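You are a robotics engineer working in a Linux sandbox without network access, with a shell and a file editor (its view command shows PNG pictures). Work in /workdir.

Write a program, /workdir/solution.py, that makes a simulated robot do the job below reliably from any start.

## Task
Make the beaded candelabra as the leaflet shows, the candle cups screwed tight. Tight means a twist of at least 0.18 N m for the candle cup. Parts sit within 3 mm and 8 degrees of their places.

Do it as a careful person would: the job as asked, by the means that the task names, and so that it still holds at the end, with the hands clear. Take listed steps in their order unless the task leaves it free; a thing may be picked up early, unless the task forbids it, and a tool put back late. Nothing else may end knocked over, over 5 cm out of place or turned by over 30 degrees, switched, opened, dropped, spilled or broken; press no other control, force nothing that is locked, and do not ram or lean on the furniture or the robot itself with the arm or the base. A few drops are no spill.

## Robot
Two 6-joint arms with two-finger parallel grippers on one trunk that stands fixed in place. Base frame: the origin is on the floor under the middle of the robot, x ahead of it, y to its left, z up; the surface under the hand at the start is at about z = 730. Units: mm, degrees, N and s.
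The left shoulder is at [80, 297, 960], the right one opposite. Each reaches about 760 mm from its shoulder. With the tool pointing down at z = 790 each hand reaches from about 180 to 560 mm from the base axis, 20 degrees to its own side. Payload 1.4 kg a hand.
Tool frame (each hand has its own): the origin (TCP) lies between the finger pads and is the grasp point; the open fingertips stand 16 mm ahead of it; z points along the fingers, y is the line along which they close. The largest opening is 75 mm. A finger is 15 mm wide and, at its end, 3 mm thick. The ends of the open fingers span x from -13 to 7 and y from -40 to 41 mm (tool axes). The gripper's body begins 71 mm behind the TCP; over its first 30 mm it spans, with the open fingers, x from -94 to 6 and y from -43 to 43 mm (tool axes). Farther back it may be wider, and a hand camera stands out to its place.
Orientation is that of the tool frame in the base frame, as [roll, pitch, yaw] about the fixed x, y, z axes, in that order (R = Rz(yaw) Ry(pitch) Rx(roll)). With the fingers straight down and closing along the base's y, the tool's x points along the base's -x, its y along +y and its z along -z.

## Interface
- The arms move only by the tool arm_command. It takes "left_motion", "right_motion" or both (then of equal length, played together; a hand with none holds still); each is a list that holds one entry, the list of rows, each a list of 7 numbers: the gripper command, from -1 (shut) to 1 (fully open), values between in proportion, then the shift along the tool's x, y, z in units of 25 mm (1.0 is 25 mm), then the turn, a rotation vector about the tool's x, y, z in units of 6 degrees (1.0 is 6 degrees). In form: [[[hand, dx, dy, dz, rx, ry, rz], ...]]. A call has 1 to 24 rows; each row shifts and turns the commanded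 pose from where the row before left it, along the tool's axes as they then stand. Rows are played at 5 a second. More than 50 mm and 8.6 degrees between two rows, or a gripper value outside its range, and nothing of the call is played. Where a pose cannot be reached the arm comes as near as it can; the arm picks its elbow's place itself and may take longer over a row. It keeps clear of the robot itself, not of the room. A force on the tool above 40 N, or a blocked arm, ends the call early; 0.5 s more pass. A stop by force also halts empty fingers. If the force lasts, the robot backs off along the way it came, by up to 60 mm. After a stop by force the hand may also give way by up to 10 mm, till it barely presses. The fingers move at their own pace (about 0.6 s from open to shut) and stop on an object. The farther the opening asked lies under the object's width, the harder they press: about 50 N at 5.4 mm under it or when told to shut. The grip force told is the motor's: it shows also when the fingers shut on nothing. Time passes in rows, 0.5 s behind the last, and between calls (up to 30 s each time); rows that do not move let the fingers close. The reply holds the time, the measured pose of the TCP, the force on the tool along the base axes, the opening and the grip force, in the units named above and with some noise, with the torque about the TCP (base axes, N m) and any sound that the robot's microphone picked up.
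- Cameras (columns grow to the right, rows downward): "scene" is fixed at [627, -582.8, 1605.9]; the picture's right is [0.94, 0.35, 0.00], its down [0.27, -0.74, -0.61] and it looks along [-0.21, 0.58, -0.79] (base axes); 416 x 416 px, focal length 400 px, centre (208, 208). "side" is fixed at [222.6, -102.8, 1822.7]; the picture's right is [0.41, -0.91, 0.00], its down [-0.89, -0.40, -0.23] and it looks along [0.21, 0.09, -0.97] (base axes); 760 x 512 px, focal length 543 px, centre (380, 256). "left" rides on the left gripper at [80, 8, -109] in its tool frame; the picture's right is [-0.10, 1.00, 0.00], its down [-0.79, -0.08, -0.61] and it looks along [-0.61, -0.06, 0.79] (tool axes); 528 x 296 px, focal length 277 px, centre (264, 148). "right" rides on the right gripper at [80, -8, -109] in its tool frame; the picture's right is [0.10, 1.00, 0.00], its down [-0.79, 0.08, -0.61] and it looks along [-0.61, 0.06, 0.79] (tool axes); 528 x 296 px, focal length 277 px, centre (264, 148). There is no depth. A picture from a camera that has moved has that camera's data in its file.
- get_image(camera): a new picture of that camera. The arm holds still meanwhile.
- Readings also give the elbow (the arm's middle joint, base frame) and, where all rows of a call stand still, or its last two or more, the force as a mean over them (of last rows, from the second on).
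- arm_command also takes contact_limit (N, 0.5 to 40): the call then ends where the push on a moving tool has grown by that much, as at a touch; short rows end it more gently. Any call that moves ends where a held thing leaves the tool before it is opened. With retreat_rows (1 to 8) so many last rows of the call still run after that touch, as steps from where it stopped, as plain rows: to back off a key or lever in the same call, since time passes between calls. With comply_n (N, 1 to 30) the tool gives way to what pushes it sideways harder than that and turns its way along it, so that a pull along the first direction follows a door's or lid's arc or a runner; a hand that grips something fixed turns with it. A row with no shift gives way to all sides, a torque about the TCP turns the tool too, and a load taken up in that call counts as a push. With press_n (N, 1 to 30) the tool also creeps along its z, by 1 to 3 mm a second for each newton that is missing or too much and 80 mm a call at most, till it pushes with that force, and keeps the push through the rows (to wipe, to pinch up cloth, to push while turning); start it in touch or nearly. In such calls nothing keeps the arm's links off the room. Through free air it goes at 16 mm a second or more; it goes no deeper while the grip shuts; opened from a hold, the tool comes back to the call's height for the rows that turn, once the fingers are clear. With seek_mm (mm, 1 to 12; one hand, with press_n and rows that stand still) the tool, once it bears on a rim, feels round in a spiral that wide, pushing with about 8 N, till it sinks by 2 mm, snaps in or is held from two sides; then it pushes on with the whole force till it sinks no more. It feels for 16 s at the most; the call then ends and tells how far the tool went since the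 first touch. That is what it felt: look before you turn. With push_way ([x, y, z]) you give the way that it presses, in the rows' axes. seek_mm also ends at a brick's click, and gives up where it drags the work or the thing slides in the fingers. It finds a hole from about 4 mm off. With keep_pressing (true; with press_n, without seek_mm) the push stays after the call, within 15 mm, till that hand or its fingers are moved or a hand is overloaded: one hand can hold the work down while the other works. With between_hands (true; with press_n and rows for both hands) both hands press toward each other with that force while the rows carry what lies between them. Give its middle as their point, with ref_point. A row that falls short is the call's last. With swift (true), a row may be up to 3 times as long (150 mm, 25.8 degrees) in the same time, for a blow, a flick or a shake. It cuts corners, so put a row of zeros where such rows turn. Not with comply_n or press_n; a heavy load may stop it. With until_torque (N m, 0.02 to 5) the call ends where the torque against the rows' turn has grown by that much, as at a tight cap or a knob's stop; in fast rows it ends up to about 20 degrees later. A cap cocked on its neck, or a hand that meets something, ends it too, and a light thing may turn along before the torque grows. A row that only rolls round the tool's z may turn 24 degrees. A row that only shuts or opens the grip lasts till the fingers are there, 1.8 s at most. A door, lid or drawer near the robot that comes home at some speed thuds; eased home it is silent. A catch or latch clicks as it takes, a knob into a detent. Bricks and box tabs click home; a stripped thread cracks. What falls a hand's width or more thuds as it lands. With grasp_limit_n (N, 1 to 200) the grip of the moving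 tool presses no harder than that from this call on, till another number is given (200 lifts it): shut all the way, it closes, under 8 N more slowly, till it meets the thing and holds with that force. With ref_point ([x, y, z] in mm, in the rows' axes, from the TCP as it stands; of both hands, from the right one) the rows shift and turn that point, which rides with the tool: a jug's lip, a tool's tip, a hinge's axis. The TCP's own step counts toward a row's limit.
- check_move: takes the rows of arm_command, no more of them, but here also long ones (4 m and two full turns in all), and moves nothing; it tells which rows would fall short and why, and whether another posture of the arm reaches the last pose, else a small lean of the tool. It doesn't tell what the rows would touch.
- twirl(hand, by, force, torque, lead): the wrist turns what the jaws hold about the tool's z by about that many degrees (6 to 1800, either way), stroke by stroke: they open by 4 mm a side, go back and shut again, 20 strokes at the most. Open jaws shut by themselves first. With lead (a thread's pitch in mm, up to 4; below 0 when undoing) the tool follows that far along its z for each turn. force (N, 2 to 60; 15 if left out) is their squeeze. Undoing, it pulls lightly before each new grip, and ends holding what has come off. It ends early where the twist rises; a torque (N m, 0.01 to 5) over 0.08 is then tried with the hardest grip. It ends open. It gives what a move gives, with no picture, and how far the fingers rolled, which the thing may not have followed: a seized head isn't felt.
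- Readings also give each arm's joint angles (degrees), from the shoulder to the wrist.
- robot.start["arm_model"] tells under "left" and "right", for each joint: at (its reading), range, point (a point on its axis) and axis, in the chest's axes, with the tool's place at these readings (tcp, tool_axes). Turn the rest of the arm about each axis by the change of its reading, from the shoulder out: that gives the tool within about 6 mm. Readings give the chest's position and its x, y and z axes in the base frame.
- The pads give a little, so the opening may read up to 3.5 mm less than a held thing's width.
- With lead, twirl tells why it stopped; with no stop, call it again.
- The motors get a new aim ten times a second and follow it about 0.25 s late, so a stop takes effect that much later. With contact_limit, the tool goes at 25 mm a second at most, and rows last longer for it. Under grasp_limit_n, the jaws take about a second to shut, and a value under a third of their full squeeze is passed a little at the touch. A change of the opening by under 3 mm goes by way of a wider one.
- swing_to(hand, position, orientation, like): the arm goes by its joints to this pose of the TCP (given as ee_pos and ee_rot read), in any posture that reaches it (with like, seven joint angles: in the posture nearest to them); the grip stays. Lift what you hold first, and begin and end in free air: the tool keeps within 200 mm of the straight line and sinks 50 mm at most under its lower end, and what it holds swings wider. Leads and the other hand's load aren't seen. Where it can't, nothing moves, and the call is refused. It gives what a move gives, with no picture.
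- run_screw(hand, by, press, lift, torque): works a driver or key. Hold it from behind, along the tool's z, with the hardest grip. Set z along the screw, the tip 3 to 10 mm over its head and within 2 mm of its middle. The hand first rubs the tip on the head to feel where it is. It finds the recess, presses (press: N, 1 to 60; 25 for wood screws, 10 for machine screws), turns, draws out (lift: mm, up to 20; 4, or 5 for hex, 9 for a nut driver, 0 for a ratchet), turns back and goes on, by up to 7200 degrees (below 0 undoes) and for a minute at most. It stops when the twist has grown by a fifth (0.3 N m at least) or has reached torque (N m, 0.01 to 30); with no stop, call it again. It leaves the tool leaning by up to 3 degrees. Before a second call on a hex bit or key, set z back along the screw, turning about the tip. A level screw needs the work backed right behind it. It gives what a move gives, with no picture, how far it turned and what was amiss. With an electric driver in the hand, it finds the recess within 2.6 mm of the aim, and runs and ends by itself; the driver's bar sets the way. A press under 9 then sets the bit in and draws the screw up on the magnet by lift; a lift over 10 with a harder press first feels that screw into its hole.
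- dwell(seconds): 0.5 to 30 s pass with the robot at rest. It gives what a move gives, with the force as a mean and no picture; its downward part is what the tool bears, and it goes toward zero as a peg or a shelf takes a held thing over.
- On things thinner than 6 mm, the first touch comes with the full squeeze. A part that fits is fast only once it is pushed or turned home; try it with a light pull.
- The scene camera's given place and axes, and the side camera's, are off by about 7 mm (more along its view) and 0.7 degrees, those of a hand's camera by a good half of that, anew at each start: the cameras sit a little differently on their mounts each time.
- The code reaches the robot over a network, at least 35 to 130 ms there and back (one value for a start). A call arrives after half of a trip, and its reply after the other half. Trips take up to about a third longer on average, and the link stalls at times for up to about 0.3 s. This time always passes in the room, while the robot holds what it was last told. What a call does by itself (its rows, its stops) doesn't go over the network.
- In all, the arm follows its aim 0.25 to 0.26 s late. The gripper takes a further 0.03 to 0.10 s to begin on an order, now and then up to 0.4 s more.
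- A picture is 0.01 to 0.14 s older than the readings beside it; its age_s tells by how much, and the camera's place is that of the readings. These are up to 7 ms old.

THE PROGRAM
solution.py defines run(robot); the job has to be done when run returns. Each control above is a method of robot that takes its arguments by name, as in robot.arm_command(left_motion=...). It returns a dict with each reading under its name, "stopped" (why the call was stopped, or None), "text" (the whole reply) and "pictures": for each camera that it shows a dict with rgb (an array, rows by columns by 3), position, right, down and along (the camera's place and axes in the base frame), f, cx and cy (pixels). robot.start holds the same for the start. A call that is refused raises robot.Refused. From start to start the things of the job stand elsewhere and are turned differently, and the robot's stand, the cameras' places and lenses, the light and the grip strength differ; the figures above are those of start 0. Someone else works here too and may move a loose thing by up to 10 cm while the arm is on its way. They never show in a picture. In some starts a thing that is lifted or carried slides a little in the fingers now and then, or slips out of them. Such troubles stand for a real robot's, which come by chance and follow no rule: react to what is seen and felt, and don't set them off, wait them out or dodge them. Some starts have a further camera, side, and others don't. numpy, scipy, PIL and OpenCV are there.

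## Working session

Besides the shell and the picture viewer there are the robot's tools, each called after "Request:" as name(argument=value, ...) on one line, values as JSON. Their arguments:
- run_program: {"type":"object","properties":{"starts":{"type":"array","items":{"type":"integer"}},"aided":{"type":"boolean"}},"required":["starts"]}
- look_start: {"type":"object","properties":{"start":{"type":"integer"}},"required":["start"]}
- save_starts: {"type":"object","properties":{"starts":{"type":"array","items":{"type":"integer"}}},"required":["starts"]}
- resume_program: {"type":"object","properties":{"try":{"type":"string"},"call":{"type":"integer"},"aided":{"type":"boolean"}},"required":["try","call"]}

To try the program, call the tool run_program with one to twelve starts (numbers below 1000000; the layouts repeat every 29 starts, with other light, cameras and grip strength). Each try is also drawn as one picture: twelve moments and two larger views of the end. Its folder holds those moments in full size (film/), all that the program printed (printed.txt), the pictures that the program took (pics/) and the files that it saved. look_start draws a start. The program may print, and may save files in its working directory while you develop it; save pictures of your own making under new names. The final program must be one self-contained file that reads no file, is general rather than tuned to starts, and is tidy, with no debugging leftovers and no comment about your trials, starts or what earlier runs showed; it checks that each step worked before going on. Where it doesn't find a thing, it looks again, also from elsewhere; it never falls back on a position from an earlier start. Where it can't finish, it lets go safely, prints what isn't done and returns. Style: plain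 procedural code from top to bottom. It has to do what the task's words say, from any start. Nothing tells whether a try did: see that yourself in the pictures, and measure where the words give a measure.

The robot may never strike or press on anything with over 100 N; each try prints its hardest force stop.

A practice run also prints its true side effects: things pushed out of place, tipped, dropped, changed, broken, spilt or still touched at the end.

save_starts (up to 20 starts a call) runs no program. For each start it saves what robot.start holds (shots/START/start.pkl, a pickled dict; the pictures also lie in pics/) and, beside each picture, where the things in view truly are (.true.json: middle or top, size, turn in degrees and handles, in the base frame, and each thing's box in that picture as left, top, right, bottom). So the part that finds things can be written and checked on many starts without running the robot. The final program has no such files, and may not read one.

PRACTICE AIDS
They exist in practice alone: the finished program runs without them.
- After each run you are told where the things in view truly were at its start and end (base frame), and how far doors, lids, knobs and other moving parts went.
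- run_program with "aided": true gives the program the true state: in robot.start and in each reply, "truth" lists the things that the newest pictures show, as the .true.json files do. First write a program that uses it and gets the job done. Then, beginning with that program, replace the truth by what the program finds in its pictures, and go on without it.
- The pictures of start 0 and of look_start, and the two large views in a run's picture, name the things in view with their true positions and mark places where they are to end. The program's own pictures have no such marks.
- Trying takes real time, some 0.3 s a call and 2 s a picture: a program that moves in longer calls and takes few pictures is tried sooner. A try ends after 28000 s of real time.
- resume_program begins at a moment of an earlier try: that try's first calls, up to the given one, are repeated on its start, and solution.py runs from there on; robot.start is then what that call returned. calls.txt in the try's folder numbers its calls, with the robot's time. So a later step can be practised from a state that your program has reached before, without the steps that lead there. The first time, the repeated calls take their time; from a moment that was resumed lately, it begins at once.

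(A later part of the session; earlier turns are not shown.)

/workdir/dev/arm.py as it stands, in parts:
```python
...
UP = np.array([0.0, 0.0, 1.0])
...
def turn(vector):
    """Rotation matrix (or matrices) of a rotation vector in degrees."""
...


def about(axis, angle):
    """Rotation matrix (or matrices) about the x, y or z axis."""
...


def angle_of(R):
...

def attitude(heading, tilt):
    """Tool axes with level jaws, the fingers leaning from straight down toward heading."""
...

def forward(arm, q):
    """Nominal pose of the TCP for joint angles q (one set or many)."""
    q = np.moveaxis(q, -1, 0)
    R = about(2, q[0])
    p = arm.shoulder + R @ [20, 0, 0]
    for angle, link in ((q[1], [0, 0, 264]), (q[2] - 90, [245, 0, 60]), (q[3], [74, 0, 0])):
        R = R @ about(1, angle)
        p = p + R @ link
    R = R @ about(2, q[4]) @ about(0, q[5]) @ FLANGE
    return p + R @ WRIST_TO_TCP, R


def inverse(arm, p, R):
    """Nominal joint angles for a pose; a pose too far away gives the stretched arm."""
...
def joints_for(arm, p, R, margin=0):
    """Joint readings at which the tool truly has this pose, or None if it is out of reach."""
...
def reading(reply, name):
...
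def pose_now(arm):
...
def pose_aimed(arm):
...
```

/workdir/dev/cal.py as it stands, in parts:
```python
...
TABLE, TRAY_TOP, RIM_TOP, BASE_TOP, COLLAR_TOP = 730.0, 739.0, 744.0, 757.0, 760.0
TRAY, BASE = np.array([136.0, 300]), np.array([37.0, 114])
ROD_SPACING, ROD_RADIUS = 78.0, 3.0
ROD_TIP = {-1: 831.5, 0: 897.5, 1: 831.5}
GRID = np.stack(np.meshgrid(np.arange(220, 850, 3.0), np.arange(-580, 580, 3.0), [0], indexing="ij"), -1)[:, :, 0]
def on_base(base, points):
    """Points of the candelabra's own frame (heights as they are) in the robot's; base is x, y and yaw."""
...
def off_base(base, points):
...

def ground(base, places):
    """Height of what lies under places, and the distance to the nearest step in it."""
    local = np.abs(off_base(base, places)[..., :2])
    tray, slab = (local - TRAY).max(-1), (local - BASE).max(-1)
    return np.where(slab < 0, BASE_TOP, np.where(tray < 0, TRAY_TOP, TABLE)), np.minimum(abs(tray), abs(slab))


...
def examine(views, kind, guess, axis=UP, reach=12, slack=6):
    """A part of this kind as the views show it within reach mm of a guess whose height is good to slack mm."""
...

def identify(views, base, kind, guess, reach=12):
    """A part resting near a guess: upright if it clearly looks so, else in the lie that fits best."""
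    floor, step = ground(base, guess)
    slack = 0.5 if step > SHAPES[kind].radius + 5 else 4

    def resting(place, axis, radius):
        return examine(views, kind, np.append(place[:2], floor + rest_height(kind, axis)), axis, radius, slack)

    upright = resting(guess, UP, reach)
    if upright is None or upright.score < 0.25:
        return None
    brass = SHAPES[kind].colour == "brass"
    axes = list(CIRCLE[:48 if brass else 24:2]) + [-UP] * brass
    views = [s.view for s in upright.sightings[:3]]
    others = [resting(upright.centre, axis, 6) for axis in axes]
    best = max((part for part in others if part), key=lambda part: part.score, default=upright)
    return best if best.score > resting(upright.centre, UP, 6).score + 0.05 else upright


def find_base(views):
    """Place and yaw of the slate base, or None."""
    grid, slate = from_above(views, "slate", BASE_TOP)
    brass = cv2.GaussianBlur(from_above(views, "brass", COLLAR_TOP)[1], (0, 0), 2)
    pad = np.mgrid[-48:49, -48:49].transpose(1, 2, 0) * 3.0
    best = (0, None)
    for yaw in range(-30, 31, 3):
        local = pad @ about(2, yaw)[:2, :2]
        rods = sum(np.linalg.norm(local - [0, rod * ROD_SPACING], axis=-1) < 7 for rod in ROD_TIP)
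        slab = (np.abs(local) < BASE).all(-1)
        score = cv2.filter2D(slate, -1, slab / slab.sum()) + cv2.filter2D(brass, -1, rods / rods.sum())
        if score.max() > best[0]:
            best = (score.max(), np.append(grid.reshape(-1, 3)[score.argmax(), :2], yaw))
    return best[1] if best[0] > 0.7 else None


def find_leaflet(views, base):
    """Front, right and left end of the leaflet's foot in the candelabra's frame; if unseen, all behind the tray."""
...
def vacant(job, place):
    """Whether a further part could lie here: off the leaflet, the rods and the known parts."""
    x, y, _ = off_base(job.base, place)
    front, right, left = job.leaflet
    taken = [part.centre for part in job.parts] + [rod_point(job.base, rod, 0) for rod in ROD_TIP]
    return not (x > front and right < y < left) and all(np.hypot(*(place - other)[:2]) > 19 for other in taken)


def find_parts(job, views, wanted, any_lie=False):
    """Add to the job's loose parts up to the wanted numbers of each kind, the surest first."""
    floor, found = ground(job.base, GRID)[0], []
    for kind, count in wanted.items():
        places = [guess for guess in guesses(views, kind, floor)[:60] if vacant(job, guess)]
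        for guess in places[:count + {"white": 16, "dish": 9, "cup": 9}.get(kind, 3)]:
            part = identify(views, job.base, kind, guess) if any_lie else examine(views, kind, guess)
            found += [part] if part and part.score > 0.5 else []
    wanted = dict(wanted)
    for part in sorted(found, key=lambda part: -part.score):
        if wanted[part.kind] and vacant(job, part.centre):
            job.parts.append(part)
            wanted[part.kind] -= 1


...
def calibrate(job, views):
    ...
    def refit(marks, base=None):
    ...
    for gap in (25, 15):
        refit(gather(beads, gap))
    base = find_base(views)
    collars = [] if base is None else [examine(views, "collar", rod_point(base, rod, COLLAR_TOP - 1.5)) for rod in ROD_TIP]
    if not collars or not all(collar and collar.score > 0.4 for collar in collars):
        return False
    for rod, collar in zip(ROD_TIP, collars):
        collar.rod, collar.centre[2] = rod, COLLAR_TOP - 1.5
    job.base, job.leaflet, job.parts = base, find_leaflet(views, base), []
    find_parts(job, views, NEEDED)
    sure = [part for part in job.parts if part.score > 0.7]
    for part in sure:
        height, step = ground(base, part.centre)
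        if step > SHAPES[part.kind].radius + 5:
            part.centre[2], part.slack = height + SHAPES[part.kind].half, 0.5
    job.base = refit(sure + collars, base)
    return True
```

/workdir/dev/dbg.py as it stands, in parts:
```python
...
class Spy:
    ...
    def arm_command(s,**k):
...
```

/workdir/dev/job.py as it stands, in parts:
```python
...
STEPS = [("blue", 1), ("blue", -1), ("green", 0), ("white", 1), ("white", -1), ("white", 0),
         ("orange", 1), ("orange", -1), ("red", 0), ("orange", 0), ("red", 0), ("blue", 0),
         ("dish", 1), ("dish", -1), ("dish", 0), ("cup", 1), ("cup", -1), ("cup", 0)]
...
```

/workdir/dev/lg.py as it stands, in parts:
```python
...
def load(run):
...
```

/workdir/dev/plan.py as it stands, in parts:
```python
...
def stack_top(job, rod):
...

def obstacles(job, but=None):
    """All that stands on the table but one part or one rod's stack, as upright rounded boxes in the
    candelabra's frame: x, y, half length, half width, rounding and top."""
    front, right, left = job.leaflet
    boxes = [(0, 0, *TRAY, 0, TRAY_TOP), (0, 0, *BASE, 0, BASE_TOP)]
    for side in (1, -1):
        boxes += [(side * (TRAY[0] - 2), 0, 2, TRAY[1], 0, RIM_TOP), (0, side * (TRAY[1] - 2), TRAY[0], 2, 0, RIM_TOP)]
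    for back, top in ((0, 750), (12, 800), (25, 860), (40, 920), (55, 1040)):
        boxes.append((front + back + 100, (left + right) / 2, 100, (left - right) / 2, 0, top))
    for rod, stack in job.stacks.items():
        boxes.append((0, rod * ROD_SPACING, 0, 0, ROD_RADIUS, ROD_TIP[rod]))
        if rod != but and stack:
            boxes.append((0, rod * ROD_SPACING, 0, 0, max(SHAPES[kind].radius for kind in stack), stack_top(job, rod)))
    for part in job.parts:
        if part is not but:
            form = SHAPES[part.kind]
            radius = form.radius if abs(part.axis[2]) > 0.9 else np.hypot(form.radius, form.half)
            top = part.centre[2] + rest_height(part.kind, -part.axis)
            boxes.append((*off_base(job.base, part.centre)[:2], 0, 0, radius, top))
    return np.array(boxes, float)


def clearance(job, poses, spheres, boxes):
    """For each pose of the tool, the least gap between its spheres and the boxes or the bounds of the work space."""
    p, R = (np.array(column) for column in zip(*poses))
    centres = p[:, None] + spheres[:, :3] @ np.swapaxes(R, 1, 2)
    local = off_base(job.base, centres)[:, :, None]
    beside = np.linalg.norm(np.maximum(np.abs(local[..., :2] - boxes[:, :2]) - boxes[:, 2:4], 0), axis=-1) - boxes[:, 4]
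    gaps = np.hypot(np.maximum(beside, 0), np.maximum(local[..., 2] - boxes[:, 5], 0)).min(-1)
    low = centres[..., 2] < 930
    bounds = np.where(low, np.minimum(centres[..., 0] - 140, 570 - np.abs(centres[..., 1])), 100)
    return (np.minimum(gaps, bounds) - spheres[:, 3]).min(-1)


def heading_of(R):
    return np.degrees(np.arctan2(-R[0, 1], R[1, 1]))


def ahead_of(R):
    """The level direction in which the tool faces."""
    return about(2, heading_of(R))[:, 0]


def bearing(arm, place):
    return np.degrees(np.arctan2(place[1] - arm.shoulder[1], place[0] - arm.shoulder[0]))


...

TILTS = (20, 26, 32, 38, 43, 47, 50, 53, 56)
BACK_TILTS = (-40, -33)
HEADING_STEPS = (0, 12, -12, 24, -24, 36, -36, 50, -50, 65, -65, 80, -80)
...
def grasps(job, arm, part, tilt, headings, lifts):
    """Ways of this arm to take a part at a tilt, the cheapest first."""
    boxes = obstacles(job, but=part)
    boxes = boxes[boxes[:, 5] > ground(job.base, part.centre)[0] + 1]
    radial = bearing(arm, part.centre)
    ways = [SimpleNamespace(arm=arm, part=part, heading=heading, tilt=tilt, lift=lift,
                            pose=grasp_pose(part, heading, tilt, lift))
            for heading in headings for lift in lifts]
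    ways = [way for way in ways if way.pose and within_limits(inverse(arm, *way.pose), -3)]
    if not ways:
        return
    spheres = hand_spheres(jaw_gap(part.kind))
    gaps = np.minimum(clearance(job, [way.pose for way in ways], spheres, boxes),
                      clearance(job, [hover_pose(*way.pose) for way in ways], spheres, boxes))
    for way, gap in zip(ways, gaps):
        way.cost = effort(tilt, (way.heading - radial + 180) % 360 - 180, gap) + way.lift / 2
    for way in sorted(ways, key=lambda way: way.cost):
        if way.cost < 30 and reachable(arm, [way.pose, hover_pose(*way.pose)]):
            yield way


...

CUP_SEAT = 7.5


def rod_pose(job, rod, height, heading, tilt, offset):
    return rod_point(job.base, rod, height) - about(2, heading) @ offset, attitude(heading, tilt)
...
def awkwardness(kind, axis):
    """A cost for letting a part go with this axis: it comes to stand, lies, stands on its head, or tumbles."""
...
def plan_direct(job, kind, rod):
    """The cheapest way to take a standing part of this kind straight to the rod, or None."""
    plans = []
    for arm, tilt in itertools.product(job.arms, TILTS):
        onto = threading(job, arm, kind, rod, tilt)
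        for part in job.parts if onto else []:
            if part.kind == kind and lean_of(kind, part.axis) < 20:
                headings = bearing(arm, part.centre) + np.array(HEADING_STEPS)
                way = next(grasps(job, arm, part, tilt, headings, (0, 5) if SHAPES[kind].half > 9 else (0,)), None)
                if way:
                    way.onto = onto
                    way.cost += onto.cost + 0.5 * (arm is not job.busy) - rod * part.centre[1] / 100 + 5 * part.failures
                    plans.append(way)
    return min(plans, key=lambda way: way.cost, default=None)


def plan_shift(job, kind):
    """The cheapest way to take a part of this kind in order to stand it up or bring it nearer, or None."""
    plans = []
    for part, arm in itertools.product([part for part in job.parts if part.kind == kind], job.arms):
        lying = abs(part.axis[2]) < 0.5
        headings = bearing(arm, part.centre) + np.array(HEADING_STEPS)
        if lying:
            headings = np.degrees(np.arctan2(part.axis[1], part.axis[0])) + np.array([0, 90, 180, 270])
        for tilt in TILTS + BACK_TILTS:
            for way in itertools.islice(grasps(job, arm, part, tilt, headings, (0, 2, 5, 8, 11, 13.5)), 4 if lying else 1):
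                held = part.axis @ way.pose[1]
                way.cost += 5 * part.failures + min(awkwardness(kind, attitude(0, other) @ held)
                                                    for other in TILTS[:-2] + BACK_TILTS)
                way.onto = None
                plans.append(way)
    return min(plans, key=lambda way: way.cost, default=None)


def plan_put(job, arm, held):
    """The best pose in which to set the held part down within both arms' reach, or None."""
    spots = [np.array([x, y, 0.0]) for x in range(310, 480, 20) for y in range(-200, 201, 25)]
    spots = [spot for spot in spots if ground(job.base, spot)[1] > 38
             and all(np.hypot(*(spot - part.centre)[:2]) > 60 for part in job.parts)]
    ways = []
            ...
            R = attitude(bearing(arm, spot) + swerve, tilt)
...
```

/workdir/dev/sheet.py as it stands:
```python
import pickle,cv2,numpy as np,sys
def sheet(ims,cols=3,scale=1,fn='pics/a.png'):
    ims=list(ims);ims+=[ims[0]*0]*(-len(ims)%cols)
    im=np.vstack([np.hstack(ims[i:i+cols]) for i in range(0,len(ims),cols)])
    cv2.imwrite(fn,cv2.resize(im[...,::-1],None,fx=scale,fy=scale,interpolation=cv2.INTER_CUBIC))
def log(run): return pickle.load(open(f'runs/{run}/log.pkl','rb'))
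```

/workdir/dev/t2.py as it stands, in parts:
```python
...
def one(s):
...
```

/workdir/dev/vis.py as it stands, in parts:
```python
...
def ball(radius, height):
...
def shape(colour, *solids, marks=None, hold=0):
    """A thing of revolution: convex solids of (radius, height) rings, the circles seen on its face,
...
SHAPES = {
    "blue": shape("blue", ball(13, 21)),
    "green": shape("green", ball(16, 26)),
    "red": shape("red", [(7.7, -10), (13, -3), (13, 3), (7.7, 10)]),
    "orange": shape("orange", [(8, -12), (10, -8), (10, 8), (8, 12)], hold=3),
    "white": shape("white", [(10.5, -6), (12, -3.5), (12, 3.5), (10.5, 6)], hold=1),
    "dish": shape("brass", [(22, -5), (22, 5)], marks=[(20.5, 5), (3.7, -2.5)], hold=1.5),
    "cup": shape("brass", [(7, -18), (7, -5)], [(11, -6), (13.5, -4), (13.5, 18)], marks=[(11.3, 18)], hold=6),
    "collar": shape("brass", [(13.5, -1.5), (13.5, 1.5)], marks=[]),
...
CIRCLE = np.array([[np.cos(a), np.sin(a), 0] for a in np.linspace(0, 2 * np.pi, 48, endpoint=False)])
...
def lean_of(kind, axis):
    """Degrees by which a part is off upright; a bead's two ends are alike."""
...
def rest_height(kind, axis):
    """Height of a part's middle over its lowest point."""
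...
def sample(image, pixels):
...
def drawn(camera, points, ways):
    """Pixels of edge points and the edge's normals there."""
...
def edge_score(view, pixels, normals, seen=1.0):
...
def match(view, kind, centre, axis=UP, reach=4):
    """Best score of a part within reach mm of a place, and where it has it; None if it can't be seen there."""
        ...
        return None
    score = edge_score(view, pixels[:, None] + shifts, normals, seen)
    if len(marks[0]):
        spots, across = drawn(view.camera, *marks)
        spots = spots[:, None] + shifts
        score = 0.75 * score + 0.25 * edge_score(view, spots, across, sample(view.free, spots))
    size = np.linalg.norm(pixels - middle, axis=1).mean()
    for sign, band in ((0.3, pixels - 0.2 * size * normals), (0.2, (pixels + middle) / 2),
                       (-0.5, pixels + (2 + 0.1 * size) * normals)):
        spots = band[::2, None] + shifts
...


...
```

```bash
cd /workdir; for s in 1 3 6 15 21 27; do echo == $s; grep -E "TRIAL cup|stroke|stop turn|SCREWED|TEXT| seen " runs/011_start$s/out.txt | sed -e 's/stopped in row//' | awk '/TRIAL/{t=$0;next} {if(t){print t;t=""};print}' | tail -n 17 | cut -c1-175 | awk 'NR<=7 || NR>=13'; done
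```

```text
== 1
  80.7 #82  seen v9 -0.17691356041598283 err [ 0.3 -0.7 -0.5] tilt 0
 158.7 #161  seen v19 0.5145900018919747 err [ 0.6 -0.7 -1. ] tilt 0
 233.7 #235 TRIAL cup t43 rod -1 wig True [ 1.1 -0.8  4.1] [ 1.   2.8 -4.9] [ 1.1  1.9 -9.3] Fz [ 0.6]
 236.1 #236  stroke t43 19..-45 at -45 [-3.2  0.5  1.9] F [-4.0, -2.2, 0.1] M [0.05, 0.04, 0.05] 26.6
 248.3 #243 SCREWED False
 248.3 #244  seen v29 None 
== 3
 164.4 #154 TRIAL cup t32 rod 0 pull True [ 2.6 -0.1  3.7] [ 3.  -0.2 -1.2] [ 2.8 -0.3 -3.3] [ 3.3 -0.2 -9.9] Fz [-1.  -0.1]
 166.7 #155  stroke t32 -28..-84 at -84 [-0.3  3.4 10.8] F [-5.1, 1.4, -2.6] M [0.0, -0.04, 0.01] 25.9
 178.8 #162 SCREWED False
 178.8 #163  seen v20 None 
== 6
 280.0 #259  stroke t38 86..-34 at -34 [-2.7  2.6  1.5] F [-3.9, -3.5, 1.5] M [-0.07, 0.01, 0.06] 25.9
 290.2 #263  stroke t38 86..-34 at -34 [-2.6  3.   1. ] F [-4.9, -3.3, 0.2] M [0.02, -0.22, 0.03] 26.2
 300.5 #267  stroke t38 86..-34 at -34 [-2.7  2.4  2. ] F [-1.2, -2.3, 0.0] M [0.01, 0.05, 0.03] 26.1
 311.0 #271  stroke t38 86..-34 at -34 [-2.1  3.2  2.3] F [-5.1, -4.1, 1.7] M [0.26, -0.16, 0.07] 26.2
 321.7 #275  stroke t38 86..-34 at -34 [-2.7  3.3  0.5] F [-1.2, -3.0, -0.5] M [-0.11, 0.11, 0.03] 26.4
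 332.0 #279  stroke t38 86..-34 at -34 [-2.1  2.8  2.4] F [-3.3, -3.2, 0.7] M [0.23, -0.17, 0.03] 25.6
 342.2 #283  stroke t38 86..-34 at -34 [-2.7  2.9  1.9] F [-4.8, -5.5, 0.8] M [0.23, -0.15, 0.07] 26.6
 401.7 #305  stroke t38 90..-34 at 54 [-2.1  2.6  3.1] F [-2.6, -1.9, -1.0] M [0.02, -0.18, -0.23] 25.5
 406.9 #309   stop turn_cup<screw  3 (right hand): the torque grew by the amount asked; the commanded pose is now t p [527.  -31.9 857.1] F [-5.1, -1.6, -2.9] w 25.6
 406.9 #309  stroke t38 90..-34 at 91 [-2.4  2.3  2.4] F [-5.1, -1.6, -2.9] M [0.32, -0.18, -0.16] 25.6
 413.3 #313 SCREWED True
 413.3 #314  seen v32 -0.19673148845868127 err [ 6.2 -2.2  0. ] tilt 0
== 15
  92.9 #88  seen v10 1.1008872808685055 err [ 1.6  0.7 -1. ] tilt 0
 178.5 #168 TRIAL cup t32 rod 1 down True [-1.4 -0.6  4.8] [-0.1 -0.6  1.7] [-0.2 -0.8 -0.6] [ 0.  -0.5 -2.5] [-0.2 -0.1 -9.1] Fz [ 0.6 -0.6  0.1]
 180.9 #169  stroke t32 -15..-79 at -79 [10.1 -4.4  2.8] F [-4.0, -0.1, -0.9] M [0.02, -0.03, 0.0] 26.0
 193.5 #176 SCREWED False
 193.5 #177  seen v21 None 
== 21
  77.1 #78  seen v9 -0.11614368389041374 err [-0.   1.  -0.5] tilt 0
 156.3 #159  seen v19 -0.6583293512329647 err [ 0.2 -0.  -1. ] tilt 0
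 236.5 #241 TRIAL cup t32 rod 1 pull True [-1.1 -0.1 -2.1] [ -4.9   0.3 -10.6] [ -5.6  -1.2 -14. ] Fz [-2.]
 238.6 #242  stroke t32 -23..-71 at -72 [ 3.8 -2.4  2.8] F [-4.6, 1.5, -0.8] M [-0.02, -0.04, 0.0] 26.7
 250.4 #249 SCREWED False
 250.4 #250  seen v30 None 
== 27
  81.5 #81  seen v9 0.498997948953388 err [ 0.6  0.8 -1. ] tilt 0
 161.0 #160  seen v19 0.5904090357688574 err [ 0.8  0.8 -1. ] tilt 0
 267.7 #270 TRIAL cup t38 rod -1 down True [-0.3 -0.3  5.1] [-0.3 -0.2  0.9] [ 0.1 -0.2 -1.3] [-0.1  0.3 -2.4] [-0.4 -0.2 -4. ] Fz [ 0.   1.   5.7]
 270.2 #271  stroke t38 25..-39 at -39 [ 0.1 -3.3  1.7] F [-5.8, -5.1, -5.7] M [-0.15, -0.14, 0.01] 25.7
 283.5 #278 SCREWED False
 283.5 #279  seen v33 1.0363890094256476 err [ 6.   0.8 -4. ] tilt 0
```

```bash
cd /workdir; mkdir -p dev/old; cp dev/{arm,mov,vis,cal,plan,sv,job,dbg}.py dev/old/
cat > dev/mov.py <<'EOF'


# ---------------------------------------------------------------- moving

def gap_between(first, last):
    """Shift and turn from one pose to another, in the first one's axes."""
    return first[1].T @ (last[0] - first[0]), angle_of(first[1].T @ last[1])


def steps_between(first, last, count):
    spin = gap_between(first, last)[1]
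    return [(first[0] + (last[0] - first[0]) * s, first[1] @ turn(spin * s)) for s in np.arange(1, count + 1) / count]


def play(arm, poses, **options):
    """Send the hand through nominal poses, as a rule one a row. Tells why it stopped early, else None."""
    steps = [arm.aim]
    for pose in poses:
        shift, spin = np.linalg.norm(gap_between(steps[-1], pose), axis=1)
        steps += steps_between(steps[-1], pose, int(max(shift / 48, spin / 8.4)) + 1)
    for first in range(0, len(steps) - 1, 24):
        path = steps[first:first + 25]
        rows = [[float(value) for value in (arm.grip, *shift / 25, *spin / 6)]
                for shift, spin in map(gap_between, path, path[1:])]
        arm.reply = arm.robot.arm_command(**{arm.name + "_motion": [rows]}, **options)
        stop = arm.reply["stopped"] or ("out of reach" if "out of reach" in arm.reply["text"] else None)
        arm.aim = path[-1]
        if stop:
            p, R = reading(arm.reply, arm.name)
            arm.aim = p, (nearest_on(path, p, R)[1] if "on the row's line" in stop else R)
            return stop
    return None


def nearest_on(path, p, R):
    """The pose along a path of poses that lies nearest to the given one."""
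    steps = path[:1] + [step for first, last in zip(path, path[1:]) for step in steps_between(first, last, 20)]
    return min(steps, key=lambda step: np.sum((step[0] - p) ** 2) + 1e4 * np.sum((step[1] - R) ** 2))


def resync(arm):
    """Correct the reckoned aim, which stops leave uncertain: in free air it lies close to the reading."""
    p, R = reading(arm.reply, arm.name)
    shift, spin = gap_between((p, R), arm.aim)
    arm.aim = p + R @ np.clip(shift, -1.5, 1.5), R @ turn(np.clip(spin, -0.7, 0.7))


def swing(arm, q):
    """Move by the joints, through free air, to the readings q."""
    start = inverse(arm, *arm.aim)
    for count in itertools.count(1):
        p, R = forward(arm, np.linspace(start, q, count + 1))
        spins = angle_of(np.swapaxes(R[:-1], 1, 2) @ R[1:])
        if np.linalg.norm(np.diff(p, axis=0), axis=1).max() < 40 and np.linalg.norm(spins, axis=1).max() < 8:
            halt = play(arm, list(zip(p[1:], R[1:])))
            resync(arm)
            return halt


def follow(arm, poses, **options):
    """Move the tool through true poses, as far as they can be reached."""
    path = [joints_for(arm, p, R, margin=-1) for p, R in poses]
    halt = play(arm, [forward(arm, q) for q in path if q is not None], **options)
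    return halt or ("out of reach" if path[-1] is None else None)


def line(arm, p, R=None, pace=20, **options):
    """Move the TCP in a straight line to a true pose."""
    start = pose_aimed(arm)
    goal = p, start[1] if R is None else R
    shift, spin = np.linalg.norm(gap_between(start, goal), axis=1)
    return follow(arm, steps_between(start, goal, int(max(shift / pace, spin / 7)) + 1), **options)


def steer(arm, point, goal):
    """Move so that a point of the tool frame comes to a goal, allowing for how the arm now trails its aim."""
    p, R = pose_now(arm)
    return line(arm, pose_aimed(arm)[0] + goal - p - R @ point)


def sink(arm, depth, force, pace=5):
    """Go straight down, at the most until something pushes back with this force."""
    return line(arm, pose_aimed(arm)[0] - depth * UP, pace=pace, contact_limit=force)


def withdraw(arm, up, back):
    """Draw the hand up and back into free air, or further back where it can't rise."""
    p, R = pose_aimed(arm)
    goals = [p + up * UP - (back + more) * ahead_of(R) for more in (0, 15, 30)] + [p - (back + 20) * ahead_of(R)]
    line(arm, next((goal for goal in goals if joints_for(arm, goal, R) is not None), goals[0]), pace=15)
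    resync(arm)


def shut_jaws(arm):
    arm.grip = -1.0
    play(arm, [arm.aim])


def open_jaws(arm, opening):
    arm.grip = opening / 37.5 - 1
    play(arm, [arm.aim] * 2)
    resync(arm)


def width(arm):
    return arm.reply[arm.name + "_width"]
EOF
python3 - <<'EOF'
import re
def sub(f,a,b,n=1):
    s=open(f'/workdir/dev/{f}.py').read();assert s.count(a)>=1,(f,a);
    if n==1: assert s.count(a)==1,(f,a,s.count(a))
    open(f'/workdir/dev/{f}.py','w').write(s.replace(a,b))
# arm: heading helpers move here
sub('plan','''def heading_of(R):
    return np.degrees(np.arctan2(-R[0, 1], R[1, 1]))


def ahead_of(R):
    """The level direction in which the tool faces."""
    return about(2, heading_of(R))[:, 0]


''','')
sub('arm','''def forward(arm, q):''','''def heading_of(R):
    return np.degrees(np.arctan2(-R[0, 1], R[1, 1]))


def ahead_of(R):
    """The level direction in which the tool faces."""
    return about(2, heading_of(R))[:, 0]


def forward(arm, q):''')
# shapes
sub('vis','ball(13, 21)','ball(13.3, 21)');sub('vis','ball(16, 26)','ball(16.3, 26)')
sub('vis','[(7.7, -10), (13, -3), (13, 3), (7.7, 10)]','[(7.5, -10), (13.7, -4.3), (13.7, 4.3), (7.5, 10)]')
sub('vis','[(8, -12), (10, -8), (10, 8), (8, 12)]','[(6.9, -12), (10.1, -9.4), (10.1, 9.4), (6.9, 12)]')
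sub('vis','[(10.5, -6), (12, -3.5), (12, 3.5), (10.5, 6)]','[(10.8, -6), (12.4, -4.7), (12.4, 4.7), (10.8, 6)]')
sub('vis','''shape("brass", [(22, -5), (22, 5)], marks=[(20.5, 5), (3.7, -2.5)], hold=1.5)''','''shape("brass", [(19, -5), (21.8, -4), (21.8, 4), (19, 5)], marks=[(20.5, 5), (3.7, -2.5)], hold=1.5)''')
sub('vis','[(7, -18), (7, -5)], [(11, -6), (13.5, -4), (13.5, 18)]','[(7.2, -18), (7.2, -2)], [(13, -3), (13, 18)]')
sub('vis','''    score = edge_score(view, pixels[:, None] + shifts, normals, seen)
    if len(marks[0]):
        spots, across = drawn(view.camera, *marks)
        spots = spots[:, None] + shifts
        score = 0.75 * score + 0.25 * edge_score(view, spots, across, sample(view.free, spots))
''','''    score = edge_score(view, pixels[:, None] + shifts, normals, seen)
    face = score / 2
    if len(marks[0]):
        spots, across = drawn(view.camera, *marks)
        spots = spots[:, None] + shifts
        face = edge_score(view, spots, across, sample(view.free, spots))
    score = 0.75 * score + 0.25 * face
''')
# tray and base apart
sub('cal','''def ground(base, places):
    """Height of what lies under places, and the distance to the nearest step in it."""
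    local = np.abs(off_base(base, places)[..., :2])
    tray, slab = (local - TRAY).max(-1), (local - BASE).max(-1)
''','''def ground(job, places):
    """Height of what lies under places, and the distance to the nearest step in it."""
    tray = (np.abs(off_base(job.tray, places)[..., :2]) - TRAY).max(-1)
    slab = (np.abs(off_base(job.base, places)[..., :2]) - BASE).max(-1)
''')
s=open('/workdir/dev/cal.py').read()
a=s.index('def identify(');b=s.index('def find_base(')
s=s[:a]+'''def identify(job, views, kind, guess, reach=12):
    """A part resting near a guess: upright if it clearly looks so, else in the lie that fits best."""
    floor, step = ground(job, guess)
    at_step = step < SHAPES[kind].radius + 5

    def resting(place, axis, radius):
        middle = np.append(place[:2], floor + rest_height(kind, axis))
        return examine(views, kind, middle, axis, radius, 4 if at_step else 0.5)

    upright = resting(guess, UP, reach)
    if upright is None or upright.score < 0.25:
        return None
    brass = SHAPES[kind].colour == "brass"
    leans = [20] * bool(at_step) + {"blue": [45, 68], "green": [45, 68], "red": [45]}.get(kind, [])
    axes = [turn(lean * way) @ UP for lean in leans for way in CIRCLE[::4]]
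    axes += list(CIRCLE[:48 if brass else 24:2]) + [-UP] * brass
    views = [s.view for s in upright.sightings[:3]]
    others = [resting(upright.centre, axis, 6) for axis in axes]
    best = max((part for part in others if part), key=lambda part: part.score, default=upright)
    again = resting(upright.centre, UP, 6) or upright
    return best if best.score > again.score + 0.05 else upright


'''+s[b:]
open('/workdir/dev/cal.py','w').write(s)
sub('cal','x, y, _ = off_base(job.base, place)','x, y, _ = off_base(job.tray, place)')
sub('cal','ground(job.base, GRID)','ground(job, GRID)')
sub('cal','identify(views, job.base, kind, guess)','identify(job, views, kind, guess)')
sub('cal','job.base, job.leaflet, job.parts = base, find_leaflet(views, base), []','job.base, job.tray, job.leaflet, job.parts = base, base, find_leaflet(views, base), []')
sub('cal','ground(base, part.centre)','ground(job, part.centre)')
sub('cal','job.base = refit(sure + collars, base)','job.base = job.tray = refit(sure + collars, base)')
s=open('/workdir/dev/plan.py').read()
a=s.index('def obstacles(');b=s.index('def bearing(')
s=s[:a]+'''def obstacles(job, but=None):
    """All that stands on the table but one part or one rod's stack, as upright rounded boxes:
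    x, y, yaw, half length, half width, rounding and top."""
    def box(frame, x, y, *size):
        return *on_base(frame, [x, y, 0])[:2], frame[2], *size

    front, right, left = job.leaflet
    boxes = [box(job.tray, 0, 0, *TRAY, 0, TRAY_TOP), box(job.base, 0, 0, *BASE, 0, BASE_TOP)]
    for side in (1, -1):
        boxes.append(box(job.tray, side * (TRAY[0] - 2), 0, 2, TRAY[1], 0, RIM_TOP))
        boxes.append(box(job.tray, 0, side * (TRAY[1] - 2), TRAY[0], 2, 0, RIM_TOP))
    for back, top in ((0, 750), (12, 800), (25, 860), (40, 920), (55, 1040)):
        boxes.append(box(job.tray, front + back + 100, (left + right) / 2, 100, (left - right) / 2, 0, top))
    for rod, stack in job.stacks.items():
        boxes.append(box(job.base, 0, rod * ROD_SPACING, 0, 0, ROD_RADIUS, ROD_TIP[rod]))
        if rod != but and stack:
            radius = max(SHAPES[kind].radius for kind in stack)
            boxes.append(box(job.base, 0, rod * ROD_SPACING, 0, 0, radius, stack_top(job, rod)))
    for part in job.parts:
        if part is not but:
            form = SHAPES[part.kind]
            radius = form.radius if abs(part.axis[2]) > 0.9 else np.hypot(form.radius, form.half)
            boxes.append((*part.centre[:2], 0, 0, 0, radius, part.centre[2] + rest_height(part.kind, -part.axis)))
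    return np.array(boxes, float)


def clearance(poses, spheres, boxes):
    """For each pose of the tool, the least gap between its spheres and the boxes or the bounds of the work space."""
    p, R = (np.array(column) for column in zip(*poses))
    x, y, z = np.moveaxis(p[:, None] + spheres[:, :3] @ np.swapaxes(R, 1, 2), -1, 0)
    gaps = np.where(z < 930, np.minimum(x - 140, 570 - np.abs(y)), 100)
    for bx, by, yaw, length, breadth, rounding, top in boxes:
        c, s = np.cos(np.radians(yaw)), np.sin(np.radians(yaw))
        beside = np.hypot(np.maximum(np.abs(c * (x - bx) + s * (y - by)) - length, 0),
                          np.maximum(np.abs(c * (y - by) - s * (x - bx)) - breadth, 0))
        gaps = np.minimum(gaps, np.hypot(np.maximum(beside - rounding, 0), np.maximum(z - top, 0)))
    return (gaps - spheres[:, 3]).min(-1)


'''+s[b:]
s=s.replace('clearance(job, ','clearance(').replace('ground(job.base,','ground(job,').replace('boxes[:, 5]','boxes[:, -1]')
s=s.replace('''CUP_SEAT = 7.5


''','').replace('''TILTS = (20,''','''CUP_SEAT = 7.5
TILTS = (20,''')
s=s.replace('''(0, 5) if SHAPES[kind].half > 9 else (0,)''','''(0, 5) if SHAPES[kind].hold > 2 else (0,)''')
s=s.replace('''def plan_shift(job, kind):
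    """The cheapest way to take a part of this kind in order to stand it up or bring it nearer, or None."""
    plans = []
    for part, arm in itertools.product([part for part in job.parts if part.kind == kind], job.arms):
        lying = abs(part.axis[2]) < 0.5
        headings = bearing(arm, part.centre) + np.array(HEADING_STEPS)
        if lying:
''','''def plan_shift(job, parts):
    """The cheapest way to take one of these parts in order to stand it up or bring it nearer, or None."""
    plans = []
    for part, arm in itertools.product(parts, job.arms):
        lying = abs(part.axis[2]) < 0.85
        headings = bearing(arm, part.centre) + np.arange(-84, 85, 6)
        if lying:
''').replace('min(awkwardness(kind, attitude(0, other) @ held)','min(awkwardness(part.kind, attitude(0, other) @ held)').replace('lean_of(kind, part.axis) < 20:','lean_of(kind, part.axis) < 10:')
s=s.replace('''def plan_put(''','''def hemmed_in(job, part):
    """Whether the growing stacks would bar the way to a part before its turn comes."""
    last = max(index for index, (kind, _) in enumerate(STEPS) if kind == part.kind)
    stacks = {rod: [kind for kind, other in STEPS[:last] if other == rod] for rod in ROD_TIP}
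    later = SimpleNamespace(**{**vars(job), "stacks": stacks, "parts": [part]})
    ways = (way for arm in job.arms for tilt in TILTS
            for way in grasps(later, arm, part, tilt, bearing(arm, part.centre) + np.array(HEADING_STEPS), (0, 5)))
    return not any(way.cost < 7 for way in ways)


def plan_put(''')
open('/workdir/dev/plan.py','w').write(s)
EOF
cat dev/t2.py; sed -n 1,12p dev/w4.py
```

```text
from off import *
exec(source('arm','mov','vis','cal'))
np.set_printoptions(precision=1,suppress=True,linewidth=200)
from multiprocessing import Pool
def one(s):
    t=time.time();A,V,T=load9(s,globals())
    job=SimpleNamespace(arms=A);assert calibrate(job,V);base,parts=job.base,job.parts
    E=[];miss=[];used=set()
    for k,P,tilt in T:
        c=[p for p in parts if p.kind==k and np.linalg.norm(p.centre-P)<15]
        if c: E.append(c[0].centre-P);used.add(id(c[0]))
        else: miss.append((k,P,tilt))
    res=[np.abs(project(x.view.camera,p.centre)-x.pixel).mean() for p in parts for x in p.sightings]
    pickle.dump(([a.errors for a in A],base,[(p.kind,p.centre) for p in parts],job.leaflet),open(f'runs/009_start{s}/cal.pkl','wb'))
    return f"{s} {time.time()-t:.0f}s base {base} n {len(parts)} res {np.mean(res):.2f}/{len(res)} err {np.mean(E,0)} {np.std(E,0)} low {[(p.kind,round(float(p.score),2)) for p in parts[-2:]]} miss {miss} extra {[(p.kind,p.centre.round(),round(float(p.score),2)) for p in parts if id(p) not in used and p.kind!='cup']} {job.leaflet}"
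for r in Pool(2).map(one,S009): print(r)
from lg import *
# usage: w4 run:i,j,k run:...   crops round the fingertips
ims=[];k=2
for a in sys.argv[1:]:
    run,idx=a.split(':');L=load(run)
    for i in map(int,idx.split(',')):
        v=view_of(L,i);im=cv2.resize(v.rgb[:200,164:364],None,fx=1.5,fy=1.5,interpolation=cv2.INTER_CUBIC)[::-1,::-1].copy()
        cv2.putText(im,f'{run[9:]}:{i}',(3,14),0,.5,(255,0,255),2);ims.append(im)
sheet(ims,min(5,len(ims)),1)
```

```bash
cd /workdir; cat > dev/w11.py <<'EOF'
from lg import *
from multiprocessing import Pool
np.set_printoptions(precision=2)
H=pickle.load(open('/tmp/held.pkl','rb'))
def one(h):
    r,k,v,c,t=h;s0=match(v,k,c,UP,3)[0];R=v.tool[1]
    o=[]
    for l in (15,30,45,70):
        o.append(max(match(v,k,c,turn(l*w)@UP,8)[0] for w in CIRCLE[::6])-s0)
    return k,s0,*o
X=Pool(2).map(one,H)
for k in SHAPES:
    A=np.array([x[1:] for x in X if x[0]==k])
    if len(A): print(k,len(A),'upright min/med',A[:,0].min().round(2),np.median(A[:,0]).round(2),'gain max',A[:,1:].max(0),'med',np.median(A[:,1:],0))
EOF
python3 dev/w11.py; python3 dev/t2.py | cut -c1-330
```

```text
blue 8 upright min/med 0.92 1.0 gain max [-0.07 -0.09 -0.1  -0.1 ] med [-0.08 -0.15 -0.12 -0.12]
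green 6 upright min/med 0.91 0.95 gain max [ 0.   -0.06 -0.04 -0.05] med [-0.08 -0.13 -0.12 -0.1 ]
red 7 upright min/med 0.84 0.92 gain max [-0.06 -0.1  -0.1  -0.21] med [-0.08 -0.11 -0.12 -0.25]
orange 7 upright min/med 0.86 0.89 gain max [-0.07 -0.12 -0.14 -0.09] med [-0.09 -0.17 -0.17 -0.15]
white 12 upright min/med 0.47 0.71 gain max [-0.01  0.11  0.02 -0.02] med [-0.16 -0.18 -0.22 -0.25]
dish 14 upright min/med 0.95 1.02 gain max [-0.25 -0.32 -0.43 -0.36] med [-0.33 -0.38 -0.5  -0.5 ]
cup 22 upright min/med 0.89 1.04 gain max [-0.17 -0.28 -0.2  -0.22] med [-0.23 -0.41 -0.4  -0.35]
1 13s base [531.2 -56.    0.1] n 18 res 0.47/121 err [-0.3 -1.1 -0.2] [0.6 0.6 0.7] low [('white', 0.81), ('white', 0.75)] miss [] extra [] [ 159. -165.  255.]
3 15s base [531.4  45.1   0.5] n 18 res 0.44/123 err [-0.2 -0.8  0.1] [0.8 0.7 0.3] low [('white', 0.9), ('white', 0.78)] miss [] extra [] [ 174. -183.  237.]
5 14s base [531.5 -54.7   0.4] n 18 res 0.54/114 err [0.1 0.3 0. ] [0.7 0.7 0.5] low [('orange', 0.56), ('white', 0.52)] miss [] extra [] [ 180. -282.  135.]
6 14s base [532.3  45.8  -0.2] n 18 res 0.39/115 err [1.  1.  0.1] [0.4 1.  0.3] low [('red', 0.81), ('white', 0.78)] miss [] extra [] [ 177. -225.  192.]
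11 9s base [530.4  45.2   0.1] n 18 res 0.39/108 err [-0.9  0.4  0. ] [1.  0.5 0.3] low [('white', 0.86), ('white', 0.81)] miss [] extra [] [ 171. -228.  189.]
15 20s base [531.5  95.7   0.4] n 18 res 0.47/114 err [0.2 0.8 0.3] [0.6 0.3 0.7] low [('white', 0.75), ('white', 0.69)] miss [] extra [] [ 162. -210.  210.]
16 10s base [531.4  44.1  -0. ] n 18 res 0.43/102 err [-0.3 -0.2  0. ] [0.6 0.6 0.2] low [('white', 0.84), ('orange', 0.8)] miss [] extra [] [ 159. -228.  189.]
18 19s base [532.3  44.9   0.2] n 18 res 0.44/121 err [ 0.4 -0.3  0.2] [0.5 1.  0.6] low [('white', 0.91), ('orange', 0.65)] miss [] extra [] [ 174. -168.  249.]
21 13s base [580.7  -3.8   0.2] n 18 res 0.41/114 err [-0.9  1.   0. ] [0.8 0.5 0.7] low [('orange', 0.85), ('white', 0.68)] miss [] extra [] [ 168. -195.  231.]
27 16s base [531.2  -4.1   0.2] n 18 res 0.46/112 err [-0.2  0.6  0. ] [1.1 0.7 0.2] low [('white', 0.8), ('white', 0.73)] miss [] extra [] [ 165. -237.  183.]
31 14s base [531.4 -55.    0.3] n 18 res 0.52/119 err [-0.1  0.1  0.1] [0.8 0.8 0.2] low [('white', 0.87), ('white', 0.86)] miss [] extra [] [ 159. -222.  201.]
36 15s base [531.5 -55.2  -0.2] n 18 res 0.53/114 err [-0.1 -0.2  0.1] [1.1 0.7 0.2] low [('white', 0.87), ('white', 0.86)] miss [] extra [] [ 159. -165.  255.]
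```

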